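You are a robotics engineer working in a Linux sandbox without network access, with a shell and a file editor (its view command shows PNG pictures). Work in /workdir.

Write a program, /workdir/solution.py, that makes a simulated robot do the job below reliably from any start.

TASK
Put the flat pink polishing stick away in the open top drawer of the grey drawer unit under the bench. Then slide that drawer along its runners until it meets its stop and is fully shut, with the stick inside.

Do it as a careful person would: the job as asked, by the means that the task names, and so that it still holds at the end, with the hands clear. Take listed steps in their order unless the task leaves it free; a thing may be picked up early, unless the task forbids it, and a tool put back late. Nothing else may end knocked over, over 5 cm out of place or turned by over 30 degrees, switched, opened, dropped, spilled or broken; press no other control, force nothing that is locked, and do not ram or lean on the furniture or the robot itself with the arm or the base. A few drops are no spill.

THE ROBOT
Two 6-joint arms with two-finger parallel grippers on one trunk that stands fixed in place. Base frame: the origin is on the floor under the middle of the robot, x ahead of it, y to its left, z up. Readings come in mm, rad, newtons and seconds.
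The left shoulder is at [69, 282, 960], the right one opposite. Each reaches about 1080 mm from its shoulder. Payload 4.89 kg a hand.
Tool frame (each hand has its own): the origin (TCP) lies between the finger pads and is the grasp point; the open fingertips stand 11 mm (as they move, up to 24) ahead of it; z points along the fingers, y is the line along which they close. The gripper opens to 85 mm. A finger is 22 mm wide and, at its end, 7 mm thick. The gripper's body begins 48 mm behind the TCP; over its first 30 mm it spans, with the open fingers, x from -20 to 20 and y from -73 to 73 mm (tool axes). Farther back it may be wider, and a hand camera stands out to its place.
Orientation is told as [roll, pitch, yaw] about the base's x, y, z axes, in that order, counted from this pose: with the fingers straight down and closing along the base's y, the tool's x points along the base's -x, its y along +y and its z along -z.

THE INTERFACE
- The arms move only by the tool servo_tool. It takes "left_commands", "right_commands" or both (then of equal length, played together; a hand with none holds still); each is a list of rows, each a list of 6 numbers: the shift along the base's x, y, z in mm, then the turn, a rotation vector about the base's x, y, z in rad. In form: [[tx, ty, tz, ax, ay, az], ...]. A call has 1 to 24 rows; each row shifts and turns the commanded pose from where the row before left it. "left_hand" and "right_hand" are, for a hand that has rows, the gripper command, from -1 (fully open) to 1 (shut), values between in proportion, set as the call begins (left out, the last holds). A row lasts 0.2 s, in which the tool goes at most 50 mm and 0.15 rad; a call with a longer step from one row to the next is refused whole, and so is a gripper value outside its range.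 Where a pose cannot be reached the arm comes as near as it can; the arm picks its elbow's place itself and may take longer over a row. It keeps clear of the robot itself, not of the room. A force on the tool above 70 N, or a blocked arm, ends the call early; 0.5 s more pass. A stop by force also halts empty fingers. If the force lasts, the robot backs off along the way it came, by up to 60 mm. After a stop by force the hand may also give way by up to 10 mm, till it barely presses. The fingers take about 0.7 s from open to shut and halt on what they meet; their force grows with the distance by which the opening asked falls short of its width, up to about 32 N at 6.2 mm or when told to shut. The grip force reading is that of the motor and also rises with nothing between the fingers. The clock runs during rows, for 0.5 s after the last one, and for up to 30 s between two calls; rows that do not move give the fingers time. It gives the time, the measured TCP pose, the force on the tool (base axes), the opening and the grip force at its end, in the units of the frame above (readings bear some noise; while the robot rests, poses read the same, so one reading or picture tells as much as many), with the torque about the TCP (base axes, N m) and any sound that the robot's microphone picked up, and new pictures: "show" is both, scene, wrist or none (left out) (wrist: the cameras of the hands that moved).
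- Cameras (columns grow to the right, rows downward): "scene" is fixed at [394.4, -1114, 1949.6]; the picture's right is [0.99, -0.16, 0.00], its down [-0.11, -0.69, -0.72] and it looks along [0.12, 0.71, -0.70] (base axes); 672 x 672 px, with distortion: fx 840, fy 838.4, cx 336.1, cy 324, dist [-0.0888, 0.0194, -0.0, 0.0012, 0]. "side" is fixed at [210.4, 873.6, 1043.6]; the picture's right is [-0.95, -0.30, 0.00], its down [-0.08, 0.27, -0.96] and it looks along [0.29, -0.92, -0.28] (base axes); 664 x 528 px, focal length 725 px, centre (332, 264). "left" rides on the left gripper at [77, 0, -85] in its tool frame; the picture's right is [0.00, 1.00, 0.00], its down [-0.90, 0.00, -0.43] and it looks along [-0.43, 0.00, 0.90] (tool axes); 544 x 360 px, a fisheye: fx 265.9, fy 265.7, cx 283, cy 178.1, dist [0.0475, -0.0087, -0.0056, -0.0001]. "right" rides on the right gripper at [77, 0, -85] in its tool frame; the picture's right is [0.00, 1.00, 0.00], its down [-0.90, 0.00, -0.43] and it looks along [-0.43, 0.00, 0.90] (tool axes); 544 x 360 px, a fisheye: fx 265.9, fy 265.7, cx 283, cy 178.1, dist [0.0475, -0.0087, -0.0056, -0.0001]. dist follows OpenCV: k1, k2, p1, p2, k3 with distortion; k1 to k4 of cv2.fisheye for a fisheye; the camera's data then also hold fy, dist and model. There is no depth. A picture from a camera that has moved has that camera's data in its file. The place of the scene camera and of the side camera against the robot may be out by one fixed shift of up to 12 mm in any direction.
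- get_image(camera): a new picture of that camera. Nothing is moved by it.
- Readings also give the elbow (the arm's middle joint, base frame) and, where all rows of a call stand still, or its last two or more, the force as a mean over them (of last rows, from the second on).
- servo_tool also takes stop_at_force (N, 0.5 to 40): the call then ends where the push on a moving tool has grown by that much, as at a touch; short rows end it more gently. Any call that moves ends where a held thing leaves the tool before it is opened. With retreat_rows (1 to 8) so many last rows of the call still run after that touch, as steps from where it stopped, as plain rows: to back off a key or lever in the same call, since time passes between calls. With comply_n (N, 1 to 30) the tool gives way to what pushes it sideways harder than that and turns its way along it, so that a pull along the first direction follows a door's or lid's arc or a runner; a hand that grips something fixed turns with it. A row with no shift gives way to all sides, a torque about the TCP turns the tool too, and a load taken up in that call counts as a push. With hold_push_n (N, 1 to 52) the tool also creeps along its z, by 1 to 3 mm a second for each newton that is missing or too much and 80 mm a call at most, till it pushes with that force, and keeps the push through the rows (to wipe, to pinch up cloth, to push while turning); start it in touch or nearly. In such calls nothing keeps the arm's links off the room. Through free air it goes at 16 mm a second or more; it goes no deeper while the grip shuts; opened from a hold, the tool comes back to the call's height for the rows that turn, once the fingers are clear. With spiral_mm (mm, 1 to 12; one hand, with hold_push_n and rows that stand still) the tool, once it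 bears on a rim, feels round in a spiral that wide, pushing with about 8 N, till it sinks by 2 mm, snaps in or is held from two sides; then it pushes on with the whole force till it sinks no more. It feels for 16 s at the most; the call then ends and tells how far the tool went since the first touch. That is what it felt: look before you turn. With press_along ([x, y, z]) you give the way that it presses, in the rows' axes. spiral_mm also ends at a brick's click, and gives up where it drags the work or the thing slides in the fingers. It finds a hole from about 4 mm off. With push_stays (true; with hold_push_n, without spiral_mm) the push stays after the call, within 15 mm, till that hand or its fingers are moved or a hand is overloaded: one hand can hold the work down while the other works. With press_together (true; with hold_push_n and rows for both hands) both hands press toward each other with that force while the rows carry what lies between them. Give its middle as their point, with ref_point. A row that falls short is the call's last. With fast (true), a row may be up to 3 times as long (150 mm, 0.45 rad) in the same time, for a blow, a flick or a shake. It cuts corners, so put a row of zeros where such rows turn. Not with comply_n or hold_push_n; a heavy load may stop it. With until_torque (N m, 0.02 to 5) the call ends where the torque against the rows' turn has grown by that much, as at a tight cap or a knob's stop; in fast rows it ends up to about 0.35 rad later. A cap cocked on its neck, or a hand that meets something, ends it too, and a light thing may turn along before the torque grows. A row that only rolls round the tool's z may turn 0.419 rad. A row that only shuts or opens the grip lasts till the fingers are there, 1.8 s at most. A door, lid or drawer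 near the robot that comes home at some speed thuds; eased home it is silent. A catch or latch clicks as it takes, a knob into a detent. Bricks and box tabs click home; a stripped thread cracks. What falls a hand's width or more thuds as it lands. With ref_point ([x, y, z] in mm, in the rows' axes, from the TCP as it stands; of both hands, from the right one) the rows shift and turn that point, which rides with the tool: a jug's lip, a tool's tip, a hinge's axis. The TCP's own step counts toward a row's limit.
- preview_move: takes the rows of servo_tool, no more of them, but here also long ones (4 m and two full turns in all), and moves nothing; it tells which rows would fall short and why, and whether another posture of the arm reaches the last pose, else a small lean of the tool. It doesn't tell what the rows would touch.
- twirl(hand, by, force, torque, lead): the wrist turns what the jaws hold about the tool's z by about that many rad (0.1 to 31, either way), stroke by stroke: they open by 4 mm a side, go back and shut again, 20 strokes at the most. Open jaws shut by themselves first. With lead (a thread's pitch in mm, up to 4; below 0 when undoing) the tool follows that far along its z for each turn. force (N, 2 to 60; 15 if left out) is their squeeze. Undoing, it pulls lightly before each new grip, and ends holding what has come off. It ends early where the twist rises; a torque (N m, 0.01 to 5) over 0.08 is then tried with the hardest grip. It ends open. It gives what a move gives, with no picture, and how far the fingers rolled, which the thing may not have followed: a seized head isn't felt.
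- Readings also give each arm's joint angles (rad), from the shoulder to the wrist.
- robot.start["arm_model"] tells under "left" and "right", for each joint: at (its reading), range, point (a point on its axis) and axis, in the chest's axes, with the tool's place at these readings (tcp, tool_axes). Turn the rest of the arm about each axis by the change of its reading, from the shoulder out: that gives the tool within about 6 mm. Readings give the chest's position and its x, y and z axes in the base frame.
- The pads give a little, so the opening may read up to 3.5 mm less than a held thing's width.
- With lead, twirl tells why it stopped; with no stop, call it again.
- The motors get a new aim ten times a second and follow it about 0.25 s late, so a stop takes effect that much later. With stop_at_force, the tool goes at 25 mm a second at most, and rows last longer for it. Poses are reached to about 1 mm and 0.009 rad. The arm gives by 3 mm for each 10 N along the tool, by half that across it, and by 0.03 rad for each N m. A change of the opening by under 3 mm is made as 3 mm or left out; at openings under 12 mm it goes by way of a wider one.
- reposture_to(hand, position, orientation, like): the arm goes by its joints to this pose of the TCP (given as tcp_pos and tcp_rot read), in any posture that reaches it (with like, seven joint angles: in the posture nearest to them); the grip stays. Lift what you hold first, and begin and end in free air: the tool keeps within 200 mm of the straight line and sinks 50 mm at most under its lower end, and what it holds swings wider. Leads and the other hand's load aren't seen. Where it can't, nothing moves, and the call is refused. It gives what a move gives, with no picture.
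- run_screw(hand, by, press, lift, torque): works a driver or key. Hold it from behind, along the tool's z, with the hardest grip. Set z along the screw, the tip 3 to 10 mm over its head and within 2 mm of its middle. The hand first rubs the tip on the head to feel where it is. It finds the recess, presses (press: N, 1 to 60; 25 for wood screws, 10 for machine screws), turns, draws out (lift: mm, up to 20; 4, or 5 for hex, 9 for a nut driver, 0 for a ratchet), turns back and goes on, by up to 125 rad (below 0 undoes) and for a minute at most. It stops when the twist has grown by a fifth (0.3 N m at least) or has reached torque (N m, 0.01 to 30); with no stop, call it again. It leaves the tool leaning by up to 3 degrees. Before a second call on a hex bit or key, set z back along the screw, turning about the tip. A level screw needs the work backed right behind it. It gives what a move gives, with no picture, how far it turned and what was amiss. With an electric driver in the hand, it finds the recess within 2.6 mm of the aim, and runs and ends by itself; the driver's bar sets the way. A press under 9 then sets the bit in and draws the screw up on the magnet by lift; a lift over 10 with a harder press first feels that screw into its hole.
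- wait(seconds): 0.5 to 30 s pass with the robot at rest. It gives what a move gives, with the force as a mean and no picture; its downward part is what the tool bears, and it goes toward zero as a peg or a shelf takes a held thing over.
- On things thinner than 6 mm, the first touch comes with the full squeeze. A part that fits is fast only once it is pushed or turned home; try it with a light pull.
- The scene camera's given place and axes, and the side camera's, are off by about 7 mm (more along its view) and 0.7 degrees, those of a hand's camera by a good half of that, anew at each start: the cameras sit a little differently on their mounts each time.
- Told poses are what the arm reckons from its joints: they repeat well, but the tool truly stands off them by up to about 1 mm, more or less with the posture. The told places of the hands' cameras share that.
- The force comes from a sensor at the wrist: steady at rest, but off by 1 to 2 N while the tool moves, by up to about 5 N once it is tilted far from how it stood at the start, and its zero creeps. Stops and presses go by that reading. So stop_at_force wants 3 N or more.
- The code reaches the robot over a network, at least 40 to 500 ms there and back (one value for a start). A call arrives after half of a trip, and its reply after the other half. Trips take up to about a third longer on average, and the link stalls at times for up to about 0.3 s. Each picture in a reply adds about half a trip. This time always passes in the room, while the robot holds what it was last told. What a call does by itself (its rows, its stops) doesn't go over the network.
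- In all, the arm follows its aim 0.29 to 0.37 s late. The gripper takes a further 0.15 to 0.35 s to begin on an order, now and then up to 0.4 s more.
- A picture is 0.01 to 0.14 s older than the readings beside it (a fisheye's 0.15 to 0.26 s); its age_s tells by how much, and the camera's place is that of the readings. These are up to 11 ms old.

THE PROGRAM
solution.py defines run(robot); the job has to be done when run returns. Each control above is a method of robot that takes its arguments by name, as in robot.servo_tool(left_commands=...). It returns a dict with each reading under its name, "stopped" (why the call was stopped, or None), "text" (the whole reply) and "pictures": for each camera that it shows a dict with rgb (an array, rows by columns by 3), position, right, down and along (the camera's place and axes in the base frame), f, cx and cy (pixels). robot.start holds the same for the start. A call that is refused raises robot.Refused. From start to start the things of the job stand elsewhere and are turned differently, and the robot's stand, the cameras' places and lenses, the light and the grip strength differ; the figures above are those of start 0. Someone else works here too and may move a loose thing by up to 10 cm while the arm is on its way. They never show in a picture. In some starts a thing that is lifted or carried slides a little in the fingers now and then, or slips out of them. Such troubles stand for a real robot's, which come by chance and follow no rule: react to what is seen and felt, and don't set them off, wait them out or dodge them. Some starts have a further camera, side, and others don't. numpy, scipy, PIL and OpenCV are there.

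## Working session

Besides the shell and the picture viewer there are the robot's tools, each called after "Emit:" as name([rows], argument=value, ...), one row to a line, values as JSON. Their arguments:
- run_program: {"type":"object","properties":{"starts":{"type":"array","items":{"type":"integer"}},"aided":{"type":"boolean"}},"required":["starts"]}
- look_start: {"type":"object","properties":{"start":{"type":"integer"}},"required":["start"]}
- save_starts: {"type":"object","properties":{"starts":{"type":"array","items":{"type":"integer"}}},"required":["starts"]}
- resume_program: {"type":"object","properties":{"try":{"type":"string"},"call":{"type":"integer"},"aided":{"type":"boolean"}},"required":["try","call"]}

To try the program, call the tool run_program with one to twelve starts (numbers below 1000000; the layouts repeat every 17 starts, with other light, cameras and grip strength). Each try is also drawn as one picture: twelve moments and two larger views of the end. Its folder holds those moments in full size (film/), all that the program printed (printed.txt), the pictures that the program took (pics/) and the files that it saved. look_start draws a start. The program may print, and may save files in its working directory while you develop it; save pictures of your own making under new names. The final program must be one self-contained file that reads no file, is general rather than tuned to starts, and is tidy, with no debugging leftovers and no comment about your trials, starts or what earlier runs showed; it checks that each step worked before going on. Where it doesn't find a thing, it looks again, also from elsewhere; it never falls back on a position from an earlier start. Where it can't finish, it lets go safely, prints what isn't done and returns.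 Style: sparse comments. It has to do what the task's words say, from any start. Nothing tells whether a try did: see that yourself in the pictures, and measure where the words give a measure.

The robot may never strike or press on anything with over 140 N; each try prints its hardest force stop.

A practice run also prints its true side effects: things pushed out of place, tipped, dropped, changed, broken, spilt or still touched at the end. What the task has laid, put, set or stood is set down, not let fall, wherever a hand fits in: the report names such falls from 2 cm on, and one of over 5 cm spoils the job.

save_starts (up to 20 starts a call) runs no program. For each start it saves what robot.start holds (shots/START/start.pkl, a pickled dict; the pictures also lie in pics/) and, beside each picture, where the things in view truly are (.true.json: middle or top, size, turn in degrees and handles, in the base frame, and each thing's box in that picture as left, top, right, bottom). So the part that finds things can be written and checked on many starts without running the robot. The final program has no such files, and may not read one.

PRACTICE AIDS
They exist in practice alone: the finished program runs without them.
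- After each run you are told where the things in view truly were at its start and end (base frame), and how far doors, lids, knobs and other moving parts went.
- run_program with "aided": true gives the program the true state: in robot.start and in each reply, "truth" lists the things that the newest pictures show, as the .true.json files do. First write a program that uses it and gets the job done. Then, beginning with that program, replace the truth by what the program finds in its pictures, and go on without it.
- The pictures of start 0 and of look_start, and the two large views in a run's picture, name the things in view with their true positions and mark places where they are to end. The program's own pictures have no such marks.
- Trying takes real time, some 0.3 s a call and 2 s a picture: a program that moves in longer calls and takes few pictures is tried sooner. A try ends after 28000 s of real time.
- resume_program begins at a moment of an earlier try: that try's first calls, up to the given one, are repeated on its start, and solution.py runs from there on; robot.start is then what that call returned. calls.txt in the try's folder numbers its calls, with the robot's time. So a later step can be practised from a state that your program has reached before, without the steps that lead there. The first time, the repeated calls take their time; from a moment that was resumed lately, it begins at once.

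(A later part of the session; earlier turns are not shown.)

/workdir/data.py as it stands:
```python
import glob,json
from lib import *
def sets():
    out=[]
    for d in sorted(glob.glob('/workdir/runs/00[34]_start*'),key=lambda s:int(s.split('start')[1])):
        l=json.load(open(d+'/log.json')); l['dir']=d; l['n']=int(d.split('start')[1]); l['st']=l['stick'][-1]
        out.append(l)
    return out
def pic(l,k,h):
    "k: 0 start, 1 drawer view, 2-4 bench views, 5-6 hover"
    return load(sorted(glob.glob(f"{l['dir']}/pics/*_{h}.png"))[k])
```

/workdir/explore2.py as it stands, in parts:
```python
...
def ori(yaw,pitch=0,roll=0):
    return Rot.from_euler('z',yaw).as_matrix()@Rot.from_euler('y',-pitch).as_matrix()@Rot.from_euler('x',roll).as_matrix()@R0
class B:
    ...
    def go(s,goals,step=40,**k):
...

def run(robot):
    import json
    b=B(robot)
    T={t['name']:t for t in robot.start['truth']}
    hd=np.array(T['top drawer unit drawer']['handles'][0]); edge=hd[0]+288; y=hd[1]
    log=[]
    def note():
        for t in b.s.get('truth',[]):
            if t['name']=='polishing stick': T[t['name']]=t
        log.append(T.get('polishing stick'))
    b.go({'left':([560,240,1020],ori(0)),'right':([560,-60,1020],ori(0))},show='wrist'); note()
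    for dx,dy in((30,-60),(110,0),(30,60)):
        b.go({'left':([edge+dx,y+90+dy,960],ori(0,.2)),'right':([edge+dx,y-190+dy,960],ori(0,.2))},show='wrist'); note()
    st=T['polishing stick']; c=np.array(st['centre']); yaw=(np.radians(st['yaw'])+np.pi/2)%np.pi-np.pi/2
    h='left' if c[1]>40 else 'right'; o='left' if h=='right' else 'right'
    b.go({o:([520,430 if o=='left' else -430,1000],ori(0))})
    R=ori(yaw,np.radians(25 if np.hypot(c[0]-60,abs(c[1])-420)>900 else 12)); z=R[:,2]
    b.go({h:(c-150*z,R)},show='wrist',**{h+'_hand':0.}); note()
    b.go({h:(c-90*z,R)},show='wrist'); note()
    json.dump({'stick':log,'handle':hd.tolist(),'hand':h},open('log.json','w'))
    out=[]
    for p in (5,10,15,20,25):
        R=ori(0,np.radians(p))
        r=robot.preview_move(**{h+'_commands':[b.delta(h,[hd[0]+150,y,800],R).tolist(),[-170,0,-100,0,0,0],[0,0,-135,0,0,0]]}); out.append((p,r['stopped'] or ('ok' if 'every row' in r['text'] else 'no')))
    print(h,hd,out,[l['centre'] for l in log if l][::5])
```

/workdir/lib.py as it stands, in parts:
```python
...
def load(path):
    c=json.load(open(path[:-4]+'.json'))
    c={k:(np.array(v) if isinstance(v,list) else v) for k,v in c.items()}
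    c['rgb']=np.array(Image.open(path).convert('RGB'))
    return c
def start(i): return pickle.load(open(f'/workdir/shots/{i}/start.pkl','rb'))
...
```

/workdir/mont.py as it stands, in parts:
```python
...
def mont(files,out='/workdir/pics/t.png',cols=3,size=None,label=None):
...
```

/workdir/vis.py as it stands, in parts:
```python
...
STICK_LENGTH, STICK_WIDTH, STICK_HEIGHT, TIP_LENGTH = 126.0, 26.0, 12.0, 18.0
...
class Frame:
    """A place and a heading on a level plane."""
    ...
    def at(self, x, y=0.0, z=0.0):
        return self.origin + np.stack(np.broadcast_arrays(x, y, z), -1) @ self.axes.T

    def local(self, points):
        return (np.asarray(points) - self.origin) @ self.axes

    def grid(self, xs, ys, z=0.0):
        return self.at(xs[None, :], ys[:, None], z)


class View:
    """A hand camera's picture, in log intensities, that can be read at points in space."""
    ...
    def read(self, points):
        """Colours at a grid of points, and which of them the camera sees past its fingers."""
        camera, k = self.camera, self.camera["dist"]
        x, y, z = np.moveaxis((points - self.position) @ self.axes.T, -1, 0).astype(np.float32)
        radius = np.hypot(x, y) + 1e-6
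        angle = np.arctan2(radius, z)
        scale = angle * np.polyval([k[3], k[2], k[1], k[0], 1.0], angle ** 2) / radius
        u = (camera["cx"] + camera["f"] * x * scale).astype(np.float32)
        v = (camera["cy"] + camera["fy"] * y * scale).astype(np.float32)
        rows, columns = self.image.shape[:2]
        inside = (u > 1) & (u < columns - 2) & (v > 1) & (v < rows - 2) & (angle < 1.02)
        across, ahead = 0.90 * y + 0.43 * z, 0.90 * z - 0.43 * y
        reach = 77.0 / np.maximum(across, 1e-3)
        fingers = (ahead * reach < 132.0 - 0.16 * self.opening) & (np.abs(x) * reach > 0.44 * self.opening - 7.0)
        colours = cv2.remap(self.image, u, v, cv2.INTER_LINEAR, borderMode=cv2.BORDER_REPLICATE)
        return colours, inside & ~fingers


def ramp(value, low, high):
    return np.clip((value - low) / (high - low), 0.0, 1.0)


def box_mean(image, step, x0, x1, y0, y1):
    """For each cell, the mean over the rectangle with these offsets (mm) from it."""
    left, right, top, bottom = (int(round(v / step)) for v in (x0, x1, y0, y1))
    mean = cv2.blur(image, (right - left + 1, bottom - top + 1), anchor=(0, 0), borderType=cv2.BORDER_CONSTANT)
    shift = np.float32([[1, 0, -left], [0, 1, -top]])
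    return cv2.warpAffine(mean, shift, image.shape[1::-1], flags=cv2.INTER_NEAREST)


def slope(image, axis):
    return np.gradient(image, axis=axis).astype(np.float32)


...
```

View /workdir/pics/t.png

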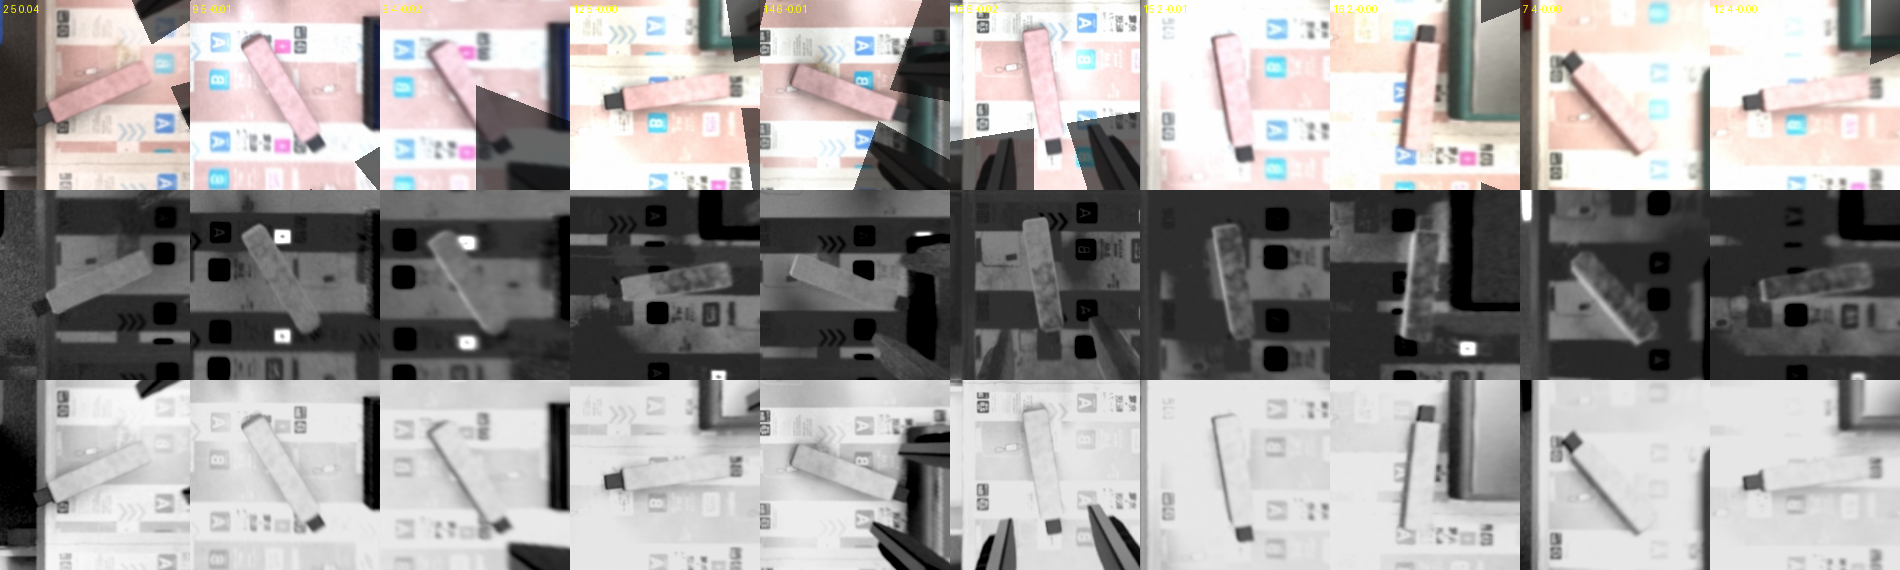

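```bash
cd /workdir; cat > terms.py <<'E'
import sys,time,pickle
from data import *; from vis import *
import vis
def terms(colours, seen, white, step):
    level, cast = white
    light = colours.mean(-1) - level
    dark = (ramp(-light, 0.6, 1.0) * seen).astype(np.float32)
    clipped = ramp(colours[...,0], 5.53, 5.58)
    pink = (ramp((colours[..., 0] - colours[..., 1] - cast)*(1+1.5*clipped), 0.05, 0.15) * (1 - dark) * seen).astype(np.float32)
    across = np.linalg.norm(cv2.blur(slope(colours, 0), (int(18 / step) | 1, 1)), axis=-1) / step
    edge = cv2.dilate((ramp(across, 0.008, 0.025) * seen).astype(np.float32), np.ones((3, 1)))
    along=np.linalg.norm(cv2.blur(slope(colours, 1),(1,5)), axis=-1) / step
    rough = ramp(np.linalg.norm(slope(colours, 1), axis=-1) / step, 0.015, 0.04).astype(np.float32)
    butt = cv2.dilate((ramp(along, 0.006, 0.02)).astype(np.float32), np.ones((1, 5)))
    end, side = STICK_LENGTH / 2, STICK_WIDTH / 2
    neck = end - TIP_LENGTH
    def mean(image, *offsets): return box_mean(image, step, *offsets)
    T={}
    T['tip'] = mean(dark, neck + 4, end - 4, -5, 5)
    T['flank'] = (mean(dark, neck + 4, end, 14, 18) + mean(dark, neck + 4, end, -18, -14) + mean(dark, end + 6, end + 10, -8, 8))/3
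    T['pink'] = mean(pink, 4 - end, neck - 5, -8, 8)
    T['smooth']=1 - mean(rough, 8 - end, neck - 8, -6, 6)
    T['flat']=1-mean(ramp(across,.01,.025).astype(np.float32),8-end,neck-8,-4,4)
    a=mean(edge, 4 - end, neck - 4, side - 1, side + 1); b=mean(edge, 4 - end, neck - 4, -side - 1, 1 - side)
    T['e1']=np.maximum(a,b);T['e2']=np.minimum(a,b)
    T['butt']=mean(butt,-end,-end,-8,8)
    return T
def score(T): return T['tip']*(1-.5*T['flank'])*(T['pink']*T['smooth']*T['flat'])**2*T['e1']*T['e2']*(.7+.3*T['butt'])
def one(l):
    st=l['st']; c=np.array(st['centre']); hd=l['handle']; out=[];step=2.
    for k in (2,3,4,5,6):
      for h in ('left','right'):
        if k>4 and h!=l['hand']: continue
        v=View(pic(l,k,h),85 if k<5 else 43)
        centre=[hd[0]+288+120,v.position[1],750] if k<5 else [c[0],c[1],750]
        radius=230 if k<5 else 130
        span = np.arange(-radius - 80, radius + 81, step); middle = len(span) // 2
        colours, seen = v.read(Frame(centre).grid(span, span, STICK_HEIGHT))
        light = colours[seen].mean(-1); level = np.percentile(light, 80)
        cast = np.percentile((colours[..., 0] - colours[..., 1])[seen][light > level - 0.3], 15)
        near = np.hypot(span[None, :], span[:, None]) <= radius
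        best={True:(0,None),False:(0,None)}
        for degrees in range(0, 360, 4):
            turn = cv2.getRotationMatrix2D((middle, middle), degrees, 1.0)
            turned = [cv2.warpAffine(image, turn, seen.shape) for image in (colours, seen.astype(np.float32))]
            T=terms(*turned,(level,cast),step); s=score(T)*near
            loc=Frame(centre,np.radians(degrees)).local(c); dy=abs((degrees-st['yaw']+180)%360-180)
            d=np.hypot(span[None,:]-loc[0],span[:,None]-loc[1])
            for key,m in((True,(d<14)&(dy<7)),(False,~((d<35)&(dy<25)))):
                ss=s*m; i=np.unravel_index(np.argmax(ss),ss.shape)
                if ss[i]>best[key][0]: best[key]=(float(ss[i]),{n:round(float(t[i]),2) for n,t in T.items()},np.round(Frame(centre,np.radians(degrees)).at(span[i[1]],span[i[0]])[:2]-hd[:2]),degrees)
        out.append((l['n'],k,h,h==l['hand'],best))
    return out
if __name__=='__main__':
    from multiprocessing import Pool
    cv2.setNumThreads(1)
    R=sum(Pool(2).map(one,sets()),[])
    for n in sorted({r[0] for r in R}):
        print('%2d'%n,' '.join(f"{k}{h[0]}:{b[True][0]:.2f}/{b[False][0]:.2f}" for m,k,h,own,b in R if m==n and own))
    for r in sorted([r for r in R if r[3]],key=lambda r:r[4][True][0])[:14]: print('T',r[:3],r[4][True][:2])
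    for r in sorted(R,key=lambda r:-r[4][False][0])[:8]: print('F',r[:3],r[4][False])
E
sed -i 's/fingers = (ahead \* reach < 132.0 - 0.16 \* self.opening) & (np.abs(x) \* reach > 0.44 \* self.opening - 7.0)/fingers = (ahead * reach < 128.0 - 0.16 * self.opening) \& (np.abs(x) * reach > 0.44 * self.opening - 4.0)/' vis.py
OMP_NUM_THREADS=1 python3 terms.py | sed "s/'//g"
```

```text
 0 2r:0.74/0.18 3r:0.75/0.29 4r:0.78/0.24 5r:0.86/0.34 6r:0.70/0.27
 1 2r:0.79/0.23 3r:0.91/0.36 4r:0.54/0.12 5r:0.75/0.12 6r:0.46/0.13
 2 2r:0.60/0.17 3r:0.01/0.35 4r:0.38/0.12 5r:0.58/0.11 6r:0.54/0.10
 3 2r:0.55/0.30 3r:0.77/0.35 4r:0.80/0.22 5r:0.84/0.56 6r:0.69/0.53
 4 2r:0.02/0.19 3r:0.86/0.31 4r:0.72/0.29 5r:0.89/0.39 6r:0.82/0.37
 5 2l:0.45/0.26 3l:0.60/0.29 4l:0.26/0.07 5l:0.64/0.08 6l:0.58/0.06
 6 2l:0.64/0.38 3l:0.87/0.28 4l:0.79/0.15 5l:0.78/0.17 6l:0.65/0.07
 7 2r:0.70/0.14 3r:0.70/0.14 4r:0.36/0.11 5r:0.92/0.25 6r:0.83/0.28
 8 2r:0.65/0.26 3r:0.86/0.26 4r:0.47/0.14 5r:0.77/0.22 6r:0.69/0.18
 9 2l:0.31/0.12 3l:0.61/0.27 4l:0.00/0.05 5l:0.63/0.17 6l:0.56/0.17
10 2r:0.83/0.27 3r:0.84/0.37 4r:0.26/0.08 5r:0.80/0.18 6r:0.66/0.18
11 2r:0.82/0.25 3r:0.94/0.26 4r:0.62/0.09 5r:0.86/0.30 6r:0.73/0.31
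12 2r:0.33/0.09 3r:0.95/0.26 4r:0.47/0.06 5r:0.90/0.23 6r:0.81/0.44
13 2l:0.48/0.30 3l:0.92/0.24 4l:0.53/0.10 5l:0.90/0.40 6l:0.86/0.50
14 2r:0.56/0.15 3r:0.55/0.30 4r:0.53/0.17 5r:0.65/0.18 6r:0.52/0.08
15 2r:0.58/0.21 3r:0.94/0.35 4r:0.03/0.04 5r:0.79/0.08 6r:0.72/0.08
16 2r:0.58/0.19 3r:0.89/0.32 4r:0.03/0.06 5r:0.85/0.34 6r:0.58/0.27
22 2l:0.33/0.17 3l:0.61/0.21 4l:0.24/0.07 5l:0.67/0.06 6l:0.64/0.04
23 2l:0.64/0.35 3l:0.68/0.22 4l:0.76/0.08 5l:0.77/0.13 6l:0.63/0.06
T (9, 4, left) (1.1281736078672111e-05, {tip: 0.02, flank: 0.0, pink: 0.8, smooth: 0.93, flat: 0.53, e1: 0.94, e2: 0.01, butt: 0.0})
T (2, 3, right) (0.00946633517742157, {tip: 0.05, flank: 0.06, pink: 0.94, smooth: 0.89, flat: 0.65, e1: 0.98, e2: 0.7, butt: 1.0})
T (4, 2, right) (0.015005365945398808, {tip: 0.91, flank: 0.0, pink: 0.57, smooth: 0.82, flat: 0.52, e1: 0.76, e2: 0.46, butt: 0.34})
T (16, 4, right) (0.027152400463819504, {tip: 0.5, flank: 0.0, pink: 0.34, smooth: 0.97, flat: 0.79, e1: 1.0, e2: 0.81, butt: 1.0})
T (15, 4, right) (0.033194467425346375, {tip: 0.7, flank: 0.0, pink: 0.46, smooth: 0.99, flat: 0.86, e1: 1.0, e2: 0.34, butt: 0.65})
T (22, 4, left) (0.24154138565063477, {tip: 0.93, flank: 0.0, pink: 0.99, smooth: 0.97, flat: 0.71, e1: 1.0, e2: 0.55, butt: 1.0})
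T (10, 4, right) (0.25610098242759705, {tip: 0.75, flank: 0.0, pink: 0.73, smooth: 1.0, flat: 1.0, e1: 0.99, e2: 0.69, butt: 0.81})
T (5, 4, left) (0.26363176107406616, {tip: 0.97, flank: 0.0, pink: 0.98, smooth: 0.95, flat: 0.65, e1: 1.0, e2: 0.73, butt: 0.98})
T (9, 2, left) (0.314953088760376, {tip: 0.92, flank: 0.04, pink: 1.0, smooth: 0.99, flat: 0.97, e1: 1.0, e2: 0.38, butt: 1.0})
T (12, 2, right) (0.3272048532962799, {tip: 0.71, flank: 0.0, pink: 0.72, smooth: 1.0, flat: 0.99, e1: 0.99, e2: 0.93, butt: 1.0})
T (22, 2, left) (0.32724860310554504, {tip: 0.65, flank: 0.0, pink: 0.99, smooth: 1.0, flat: 0.99, e1: 1.0, e2: 0.53, butt: 1.0})
T (7, 4, right) (0.3581808805465698, {tip: 0.85, flank: 0.0, pink: 0.91, smooth: 1.0, flat: 0.99, e1: 1.0, e2: 0.57, butt: 0.73})
T (2, 4, right) (0.3829449415206909, {tip: 1.0, flank: 0.67, pink: 0.9, smooth: 0.99, flat: 0.99, e1: 1.0, e2: 0.74, butt: 0.98})
T (5, 2, left) (0.44863879680633545, {tip: 0.79, flank: 0.0, pink: 0.83, smooth: 0.97, flat: 0.99, e1: 1.0, e2: 0.9, butt: 1.0})
F (3, 5, right) (0.5555145740509033, {tip: 1.0, flank: 0.34, pink: 1.0, smooth: 0.99, flat: 1.0, e1: 1.0, e2: 0.73, butt: 0.83}, array([510., -23.]), 0)
F (3, 6, right) (0.5342313051223755, {tip: 1.0, flank: 0.3, pink: 1.0, smooth: 0.96, flat: 0.99, e1: 1.0, e2: 0.72, butt: 0.88}, array([508., -25.]), 0)
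F (13, 6, left) (0.5034253001213074, {tip: 1.0, flank: 0.56, pink: 1.0, smooth: 1.0, flat: 1.0, e1: 1.0, e2: 0.74, butt: 0.84}, array([504., -17.]), 0)
F (13, 4, right) (0.4704456627368927, {tip: 0.94, flank: 0.01, pink: 0.99, smooth: 1.0, flat: 1.0, e1: 1.0, e2: 0.74, butt: 0.0}, array([426., -31.]), 180)
F (10, 2, left) (0.4662652909755707, {tip: 1.0, flank: 0.37, pink: 1.0, smooth: 0.99, flat: 0.99, e1: 1.0, e2: 0.61, butt: 0.97}, array([506., -23.]), 0)
F (12, 6, right) (0.44352036714553833, {tip: 0.99, flank: 0.45, pink: 0.95, smooth: 0.97, flat: 1.0, e1: 1.0, e2: 0.74, butt: 0.71}, array([ 341., -281.]), 180)
F (13, 2, right) (0.4052569270133972, {tip: 0.96, flank: 0.03, pink: 1.0, smooth: 1.0, flat: 0.98, e1: 1.0, e2: 0.65, butt: 0.0}, array([428., -38.]), 180)
F (13, 5, left) (0.4042662978172302, {tip: 0.99, flank: 0.03, pink: 1.0, smooth: 0.97, flat: 0.99, e1: 0.85, e2: 0.77, butt: 0.0}, array([428., -20.]), 184)
```

```bash
cd /workdir; python3 - <<'E'
s=open('terms.py').read()
s=s.replace("    return T\n","""    red=((colours[..., 0] - colours[..., 1]-cast)*(1+1.5*clipped)).astype(np.float32)
    inner=mean(red,-6,6,-8,8)
    fl=[ramp(inner-mean(red,-6,6,a,b),0.0,0.05).astype(np.float32) for a,b in((side+4,side+10),(-side-10,-side-4))]
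    fl=[mean(f,8-end,neck-8,0,0) for f in fl]
    T['r1']=np.maximum(*fl);T['r2']=np.minimum(*fl)
    T['rb']=ramp(mean(red,4-end,14-end,-8,8)-mean(red,-end-14,-end-6,-8,8),0,.05)
    return T
""")
s=s.replace("*T['e1']*T['e2']*(.7+.3*T['butt'])","*T['e1']*T['e2']*(.5+.5*np.maximum(T['butt'],T['rb']))*T['r1']*T['r2']").replace("(T['pink']*T['smooth']*T['flat'])**2","(T['pink']*T['smooth'])**2*T['flat']")
s=s.replace("[:14]","[3:11]").replace("[:8]","[:6]")
open('terms.py','w').write(s)
E
OMP_NUM_THREADS=1 python3 terms.py | sed "s/'//g"
```

```text
 0 2r:0.40/0.13 3r:0.46/0.18 4r:0.37/0.07 5r:0.46/0.14 6r:0.39/0.13
 1 2r:0.79/0.17 3r:0.73/0.42 4r:0.57/0.06 5r:0.61/0.07 6r:0.50/0.13
 2 2r:0.49/0.17 3r:0.00/0.37 4r:0.14/0.07 5r:0.44/0.05 6r:0.44/0.06
 3 2r:0.55/0.22 3r:0.11/0.30 4r:0.75/0.15 5r:0.49/0.28 6r:0.47/0.51
 4 2r:0.00/0.12 3r:0.27/0.17 4r:0.15/0.07 5r:0.41/0.21 6r:0.39/0.19
 5 2l:0.45/0.11 3l:0.37/0.25 4l:0.37/0.04 5l:0.59/0.05 6l:0.45/0.04
 6 2l:0.64/0.32 3l:0.50/0.15 4l:0.66/0.14 5l:0.47/0.10 6l:0.47/0.05
 7 2r:0.68/0.14 3r:0.55/0.13 4r:0.12/0.11 5r:0.93/0.14 6r:0.86/0.22
 8 2r:0.54/0.24 3r:0.42/0.16 4r:0.23/0.11 5r:0.62/0.09 6r:0.57/0.08
 9 2l:0.06/0.09 3l:0.21/0.15 4l:0.00/0.05 5l:0.52/0.09 6l:0.44/0.10
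10 2r:0.88/0.35 3r:0.92/0.31 4r:0.06/0.07 5r:0.88/0.06 6r:0.55/0.07
11 2r:0.83/0.27 3r:0.94/0.24 4r:0.40/0.07 5r:0.80/0.17 6r:0.68/0.17
12 2r:0.11/0.08 3r:0.89/0.16 4r:0.29/0.08 5r:0.88/0.16 6r:0.81/0.27
13 2l:0.41/0.34 3l:0.95/0.14 4l:0.58/0.09 5l:0.56/0.21 6l:0.55/0.22
14 2r:0.21/0.07 3r:0.11/0.15 4r:0.54/0.07 5r:0.55/0.19 6r:0.42/0.03
15 2r:0.45/0.15 3r:0.94/0.39 4r:0.01/0.06 5r:0.64/0.04 6r:0.72/0.09
16 2r:0.46/0.12 3r:0.89/0.27 4r:0.01/0.08 5r:0.61/0.19 6r:0.43/0.14
22 2l:0.33/0.19 3l:0.28/0.13 4l:0.32/0.04 5l:0.61/0.04 6l:0.49/0.01
23 2l:0.66/0.40 3l:0.69/0.26 4l:0.82/0.09 5l:0.55/0.14 6l:0.44/0.05
T (15, 4, right) (0.006254647392779589, {tip: 0.72, flank: 0.0, pink: 0.54, smooth: 0.99, flat: 0.66, e1: 1.0, e2: 0.2, butt: 0.76, r1: 0.55, r2: 0.42, rb: 1.0})
T (16, 4, right) (0.009341343306005001, {tip: 0.52, flank: 0.0, pink: 0.41, smooth: 0.97, flat: 0.59, e1: 1.0, e2: 0.57, butt: 1.0, r1: 1.0, r2: 0.33, rb: 1.0})
T (10, 4, right) (0.05984936282038689, {tip: 0.72, flank: 0.0, pink: 0.75, smooth: 1.0, flat: 0.98, e1: 0.98, e2: 0.54, butt: 0.39, r1: 0.73, r2: 0.56, rb: 0.0})
T (9, 2, left) (0.059990525245666504, {tip: 0.88, flank: 0.02, pink: 0.99, smooth: 0.99, flat: 0.96, e1: 1.0, e2: 0.36, butt: 0.94, r1: 0.71, r2: 0.29, rb: 1.0})
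T (14, 3, right) (0.10525579005479813, {tip: 1.0, flank: 0.46, pink: 0.99, smooth: 0.94, flat: 0.75, e1: 1.0, e2: 0.88, butt: 1.0, r1: 0.96, r2: 0.25, rb: 0.33})
T (12, 2, right) (0.10992664098739624, {tip: 0.67, flank: 0.0, pink: 0.73, smooth: 1.0, flat: 0.99, e1: 0.98, e2: 0.93, butt: 1.0, r1: 1.0, r2: 0.34, rb: 1.0})
T (3, 3, right) (0.11250287294387817, {tip: 0.99, flank: 0.0, pink: 0.99, smooth: 0.97, flat: 0.97, e1: 1.0, e2: 0.9, butt: 1.0, r1: 0.59, r2: 0.24, rb: 1.0})
T (7, 4, right) (0.12327058613300323, {tip: 0.88, flank: 0.0, pink: 0.92, smooth: 0.99, flat: 0.94, e1: 1.0, e2: 0.57, butt: 0.81, r1: 1.0, r2: 0.32, rb: 1.0})
F (3, 6, right) (0.5091162919998169, {tip: 1.0, flank: 0.3, pink: 1.0, smooth: 0.96, flat: 0.99, e1: 1.0, e2: 0.72, butt: 0.88, r1: 1.0, r2: 0.91, rb: 1.0}, array([508., -25.]), 0)
F (4, 2, left) (0.45641234517097473, {tip: 1.0, flank: 0.38, pink: 1.0, smooth: 0.99, flat: 1.0, e1: 1.0, e2: 0.62, butt: 0.32, r1: 1.0, r2: 0.93, rb: 0.97}, array([504., -18.]), 0)
F (1, 3, right) (0.4185982048511505, {tip: 0.97, flank: 0.49, pink: 1.0, smooth: 0.99, flat: 1.0, e1: 0.99, e2: 0.63, butt: 0.34, r1: 1.0, r2: 0.94, rb: 1.0}, array([512., -20.]), 0)
F (11, 2, left) (0.41526997089385986, {tip: 1.0, flank: 0.34, pink: 0.99, smooth: 0.96, flat: 1.0, e1: 1.0, e2: 0.57, butt: 0.24, r1: 1.0, r2: 0.96, rb: 1.0}, array([518., -22.]), 0)
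F (23, 2, left) (0.40046966075897217, {tip: 1.0, flank: 0.37, pink: 1.0, smooth: 1.0, flat: 1.0, e1: 1.0, e2: 0.56, butt: 0.23, r1: 1.0, r2: 0.89, rb: 1.0}, array([516., -20.]), 0)
F (7, 2, left) (0.40025004744529724, {tip: 1.0, flank: 0.34, pink: 0.99, smooth: 0.96, flat: 1.0, e1: 1.0, e2: 0.63, butt: 0.21, r1: 1.0, r2: 0.95, rb: 0.79}, array([514., -19.]), 0)
```

```bash
cd /workdir; cat >> vis.py <<'E'


def disagreement(views, points, step, window):
    """How much the views' fine detail differs at a grid of points: 0 alike, 1 unrelated."""
    details, masks = [], []
    for view in views:
        colours, seen = view.read(points)
        weight = seen.astype(np.float32)[..., None]
        broad = cv2.GaussianBlur(colours * weight, (0, 0), 5 / step) / (cv2.GaussianBlur(weight, (0, 0), 5 / step)[..., None] + 1e-4)
        details.append(cv2.GaussianBlur((colours - broad) * weight, (0, 0), 1.2 / step))
        masks.append(cv2.erode(seen.astype(np.float32), np.ones((5, 5))))
    differ, energy, pairs = 0.0, 0.0, 0.0
    for i, j in itertools.combinations(range(len(views)), 2):
        both = masks[i] * masks[j]
        differ = differ + both * ((details[i] - details[j]) ** 2).mean(-1)
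        energy = energy + both * (details[i] ** 2 + details[j] ** 2).mean(-1)
        pairs = pairs + both
    size = (int(window / step) | 1,) * 2
    differ, energy, pairs = (cv2.blur(image, size) for image in (differ, energy, pairs))
    return differ / (pairs + 1e-3), energy / (pairs + 1e-3), pairs
E
sed -i '1i import itertools\n' vis.py
cat > ev_h.py <<'E'
from data import *; from vis import *; from mont import mont
import time
ims=[];lab=[]
for l in sets():
    c=np.array(l['st']['centre']); hd=l['handle']
    for h in ('left','right'):
        V=[View(pic(l,k,h),85) for k in (2,3,4)]
        F=Frame([hd[0]+288,V[1].position[1],0]); xs=np.arange(10,200,2.);ys=np.arange(-150,150,2.)
        zs=np.arange(700,801,2.)
        cost=[]
        for z in zs:
            d,e,p=disagreement(V,F.grid(xs,ys,z),2,14); cost.append(np.mean(((d+2e-4)/(e+2e-4))[p>.9]))
        if h==l['hand']: print(l['n'],zs[np.argmin(cost)],round(min(cost),2),round(np.median(cost),2),end=' | '); z0=zs[np.argmin(cost)]; W=V
    if l['n'] not in (5,6,11,16,0,14,22,23,12,9): continue
    sp=np.arange(-150,150,2.); F=Frame([c[0],c[1],z0]); hs=np.r_[0:40:3,40:130:5]
    C=[]
    for z in hs:
        d,e,p=disagreement(W,F.grid(sp,sp,z),2,12); C.append(np.where(p>.9,(d+1e-4)/(e+1e-4),1))
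    C=np.array(C); best=C.argmin(0); cm=C.min(0)
    ok=(cm<.3)&(C[0]>cm+.3)
    H=cv2.applyColorMap(np.clip(hs[best]*3,0,255).astype(np.uint8),cv2.COLORMAP_JET)[...,::-1]*ok[...,None]
    col,seen=W[1].read(F.grid(sp,sp,0))
    rgb=np.clip(np.exp(col)-12,0,255)*seen[...,None]
    ims.append(cv2.resize(np.vstack([rgb,np.dstack([np.clip(C[0]*255,0,255)]*3),H]).astype(np.uint8),None,fx=1.3,fy=1.3,interpolation=cv2.INTER_NEAREST)); lab.append(l['n'])
mont(ims,cols=10,label=lab)
E
python3 ev_h.py
```

```text
0 754.0 0.48 1.02 | 1 748.0 0.59 1.02 | 2 748.0 0.36 1.01 | 3 746.0 0.37 1.0 | 4 744.0 0.35 1.01 | 5 744.0 0.64 1.02 | 6 752.0 0.41 1.0 | 7 750.0 0.56 1.01 | 8 748.0 0.57 0.97 | 9 756.0 0.59 1.01 | 10 740.0 0.57 0.97 | 11 754.0 0.58 1.01 | 12 752.0 0.74 0.98 | 13 754.0 0.66 1.01 | 14 742.0 0.54 1.03 | 15 756.0 0.68 0.98 | 16 748.0 0.57 1.01 | 22 752.0 0.52 1.02 | 23 756.0 0.49 1.01 | 
```

View /workdir/pics/t.png

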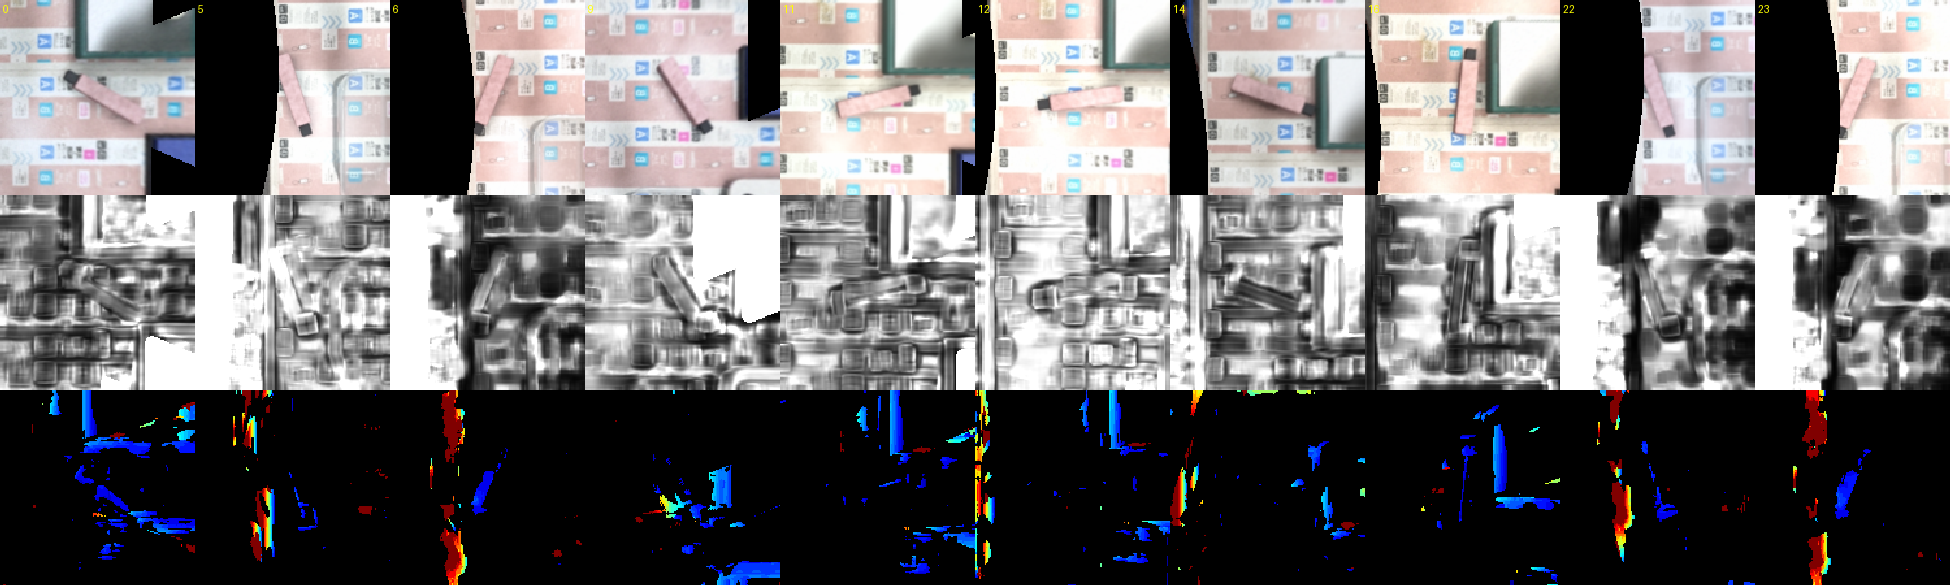

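```bash
cd /workdir; python3 - <<'E'
s=open('explore2.py').read()
s=s[:s.index('def run(robot)')]
s+='''
def run(robot):
    import json,pickle
    b=B(robot)
    T={t['name']:t for t in robot.start['truth']}
    hd=np.array(T['top drawer unit drawer']['handles'][0]); edge=hd[0]+288; y=hd[1]
    out=[]
    for dx,dy in((60,-60),(130,0),(60,60)):
        b.go({'left':([edge+dx,y+90+dy,960],ori(0,.2)),'right':([edge+dx,y-190+dy,960],ori(0,.2))},show='wrist')
        a=b.s['pictures']
        r=robot.get_image(camera='right'); l=robot.get_image(camera='left')
        if not out: print(list(r),r['text'])
        b.s=robot.servo_tool(left_commands=[[0]*6]*2,right_commands=[[0]*6]*2,show='wrist')
        out.append((a,{**r['pictures'],**l['pictures']},b.s['pictures']))
    pickle.dump((hd,out),open('v.pkl','wb'))
'''
open('solution.py','w').write(s)
E
```

```text
(no output)
```

Emit:
run_program(starts=[5,11], aided=true)

```text
start 5: the program ran to its end; ended at 15 s after 12 calls; force stops 0; side effects: none; picture: runs/005_start5/film.png
truly, at the start (base frame, mm): polishing stick middle [788.0, 275.0, 756.0], turned 72.0 degrees; top drawer unit drawer inside top [763.0, 140.0, 490.0], turned -90.0 degrees; top drawer unit drawer middle [703.0, 140.0, 503.0], slid to 300.0 (shut 0.0, open 455.0); press ram middle [1030.0, -150.0, 919.0], slid to -0.0 (shut 0.0, open 42.0); leaf sprig middle [830.0, -487.0, 771.0], turned -100.0 degrees; creased face half middle [853.0, -491.0, 780.0], turned -100.0 degrees; unglued toy peach middle [853.0, -491.0, 763.0], turned -100.0 degrees; creased face half middle [917.0, -451.0, 780.0], turned 110.0 degrees
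truly, at the end (base frame, mm): polishing stick middle [788.0, 275.0, 756.0], turned 72.0 degrees; top drawer unit drawer inside top [763.0, 140.0, 490.0], turned -90.0 degrees; top drawer unit drawer middle [703.0, 140.0, 503.0], slid to 300.0 (shut 0.0, open 455.0); sample box middle [885.0, 320.0, 784.0], turned -90.0 degrees; press ram middle [1030.0, -150.0, 919.0], slid to -0.0 (shut 0.0, open 42.0); kitchen scale tare button middle [1024.0, 255.0, 769.0], slid to -0.0 (shut 0.0, open 2.0); ink pad middle [1064.0, 80.0, 757.0], turned -90.0 degrees; press lever middle [1093.0, -197.0, 987.0], turned to -0.0 degrees (shut 0.0, open 105.0); kitchen scale middle [1110.0, 310.0, 759.0], turned -90.0 degrees; ink pad lid middle [1137.0, 80.0, 752.0], turned to 180.0 degrees (shut 0.0, open 180.0); black marker middle [1182.0, 183.0, 757.0], turned -87.0 degrees
truly, parts that move: top drawer unit drawer slides from 0 (shut) to 455 (open) mm: 300 at the start, 300 to 300 on the way, 300 at the end; press ram slides from 0 (shut) to 42 (open) mm: -0 at the start, -0 to -0 on the way, -0 at the end; press lever turns from 0 (shut) to 105 (open) degrees: -0 at the start, -0 to -0 on the way, -0 at the end; kitchen scale tare button slides from 0 (shut) to 2 (open) mm: -0 at the start, -0 to -0 on the way, -0 at the end; ink pad lid turns from 0 (shut) to 180 (open) degrees: 180 at the start, 180 to 180 on the way, 180 at the end
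['stopped', 'text', 'taken', 'truth', 'pictures'] taken

start 11: the program ran to its end; ended at 10 s after 12 calls; force stops 0; side effects: none; picture: runs/005_start11/film.png
truly, at the start (base frame, mm): polishing stick middle [865.0, -98.0, 756.0], turned -15.0 degrees; top drawer unit drawer inside top [713.0, 90.0, 490.0], turned -90.0 degrees; top drawer unit drawer middle [653.0, 90.0, 503.0], slid to 300.0 (shut 0.0, open 455.0); sample box middle [835.0, 270.0, 784.0], turned -90.0 degrees; kitchen scale tare button middle [974.0, 205.0, 769.0], slid to -0.0 (shut 0.0, open 2.0)
truly, at the end (base frame, mm): polishing stick middle [865.0, -98.0, 756.0], turned -15.0 degrees; top drawer unit drawer inside top [713.0, 90.0, 490.0], turned -90.0 degrees; top drawer unit drawer middle [653.0, 90.0, 503.0], slid to 300.0 (shut 0.0, open 455.0); sample box middle [835.0, 270.0, 784.0], turned -90.0 degrees; press ram middle [980.0, -200.0, 919.0], slid to -0.0 (shut 0.0, open 42.0); kitchen scale tare button middle [974.0, 205.0, 769.0], slid to -0.0 (shut 0.0, open 2.0); ink pad middle [1014.0, 30.0, 757.0], turned -90.0 degrees; press lever middle [1043.0, -247.0, 987.0], turned to -0.0 degrees (shut 0.0, open 105.0); kitchen scale middle [1060.0, 260.0, 759.0], turned -90.0 degrees; ink pad lid middle [1087.0, 30.0, 752.0], turned to 180.0 degrees (shut 0.0, open 180.0); black marker middle [1132.0, 133.0, 757.0], turned -87.0 degrees
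truly, parts that move: top drawer unit drawer slides from 0 (shut) to 455 (open) mm: 300 at the start, 300 to 300 on the way, 300 at the end; kitchen scale tare button slides from 0 (shut) to 2 (open) mm: -0 at the start, -0 to -0 on the way, -0 at the end; press ram slides from 0 (shut) to 42 (open) mm: -0 at the start, -0 to -0 on the way, -0 at the end; press lever turns from 0 (shut) to 105 (open) degrees: -0 at the start, -0 to -0 on the way, -0 at the end; ink pad lid turns from 0 (shut) to 180 (open) degrees: 180 at the start, 180 to 180 on the way, 180 at the end
['stopped', 'text', 'taken', 'truth', 'pictures'] taken
```

```bash
cd /workdir; cat > ev_al.py <<'E'
from data import *; from vis import *
np.set_printoptions(precision=2,suppress=True)
for f in sorted(glob.glob('runs/005*/v.pkl')):
    hd,out=pickle.load(open(f,'rb'))
    for h in('left','right'):
      for m,name in enumerate(('end of move','get_image','after still rows')):
        V=[View(o[m][h],85) for o in out]
        F=Frame([hd[0]+288,V[1].position[1],0]); xs=np.arange(10,200,2.);ys=np.arange(-150,150,2.)
        zs=np.arange(730,771,1.);cost=[]
        for z in zs:
            d,e,p=disagreement(V,F.grid(xs,ys,z),2,14); cost.append(np.mean(((d+2e-4)/(e+2e-4))[p>.9]))
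        g=[v.read(F.grid(np.arange(20,150,1.),np.arange(-100,100,1.),750))[0].mean(-1) for v in V]
        sh=[cv2.phaseCorrelate(g[1]-g[1].mean(),x-x.mean(),cv2.createHanningWindow(x.shape[::-1],cv2.CV_32F))[0] for x in(g[0],g[2])]
        print(f[5:16],h,name,zs[np.argmin(cost)],round(min(cost),2),np.array(sh).ravel())
E
python3 ev_al.py
```

```text
005_start11 left end of move 732.0 0.65 [-1.55 -5.25 -5.99  1.62]
005_start11 left get_image 746.0 0.3 [ 0.03 -0.87 -0.14  1.05]
005_start11 left after still rows 746.0 0.3 [-0.92 -0.41 -0.14  1.2 ]
005_start11 right end of move 749.0 0.53 [ 3.33 -0.61 -1.93 -0.84]
005_start11 right get_image 754.0 0.25 [ 2.45  1.27  2.   -0.53]
005_start11 right after still rows 755.0 0.26 [ 1.89  2.31  2.8  -0.36]
005_start5/ left end of move 745.0 0.52 [-2.12 -1.7  -2.94 -0.97]
005_start5/ left get_image 747.0 0.35 [ 0.05 -0.81 -0.25  0.25]
005_start5/ left after still rows 747.0 0.38 [-0.   -0.89 -0.51 -0.17]
005_start5/ right end of move 751.0 0.59 [-1.02 -2.38 -0.93 -2.97]
005_start5/ right get_image 749.0 0.37 [ 0.31 -0.66  0.11 -0.64]
005_start5/ right after still rows 750.0 0.41 [ 0.49 -0.78  0.02 -1.37]
```

```bash
cd /workdir; cat > ev_h.py <<'E'
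from data import *; from vis import *; from mont import mont
ims=[];lab=[]
def register(views,F,xs,ys,step):
    def fine(v):
        c,s=v.read(F.grid(xs,ys)); g=c.mean(-1); g=g-cv2.GaussianBlur(g,(0,0),5/step)
        return np.tanh(g/.05)*cv2.GaussianBlur(cv2.erode(s.astype(np.float32),np.ones((9,9))),(0,0),2)
    ref=fine(views[0])
    for v in views[1:]:
        (dx,dy),q=cv2.phaseCorrelate(ref,fine(v)); print(round(dx*step,1),round(dy*step,1),round(q,2))
        v.position-=F.axes@[dx*step,dy*step,0]
for f,c in (('runs/005_start5/v.pkl',(788,275)),('runs/005_start11/v.pkl',(865,-98))):
  hd,out=pickle.load(open(f,'rb'))
  for h in('left','right'):
    W=[View(o[2][h],85) for o in out]; z0=750
    F=Frame([hd[0]+288,W[1].position[1],z0]); xs=np.arange(-20,300,1.5);ys=np.arange(-180,180,1.5)
    register(W,F,xs[xs>10],ys,1.5)
    hs=np.r_[-3:40:3,40:130:4]
    C=[]
    for z in hs:
        d,e,p=disagreement(W,F.grid(xs,ys,z),1.5,10); C.append(np.where(p>.9,(d+1e-4)/(e+1e-4),1))
    C=np.array(C); best=C.argmin(0); cm=C.min(0); c0=C[:3].min(0)
    ok=(cm<.35)&(c0>cm+.25)
    H=cv2.applyColorMap(np.clip(hs[best]*3,0,255).astype(np.uint8),cv2.COLORMAP_JET)[...,::-1]*ok[...,None]
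    col,seen=W[1].read(F.grid(xs,ys,0))
    rgb=np.clip(np.exp(col)-12,0,255)*seen[...,None]
    d,e,p=disagreement(W,F.grid(xs,ys,0),1.5,5)
    ims.append(cv2.resize(np.hstack([rgb,np.dstack([np.clip(np.sqrt(np.maximum(d,0))*3000,0,255)]*3),np.dstack([np.clip(c0*255,0,255)]*3),H]).astype(np.uint8),None,fx=1.1,fy=1.1,interpolation=cv2.INTER_NEAREST))
mont(ims,cols=2)
E
python3 ev_h.py
```

```text
0.3 1.0 0.52
-0.9 1.1 0.47
0.0 0.8 0.62
-0.6 -0.4 0.6
1.2 0.1 0.62
0.8 1.3 0.55
-0.8 -2.1 0.66
1.3 -2.1 0.67
```

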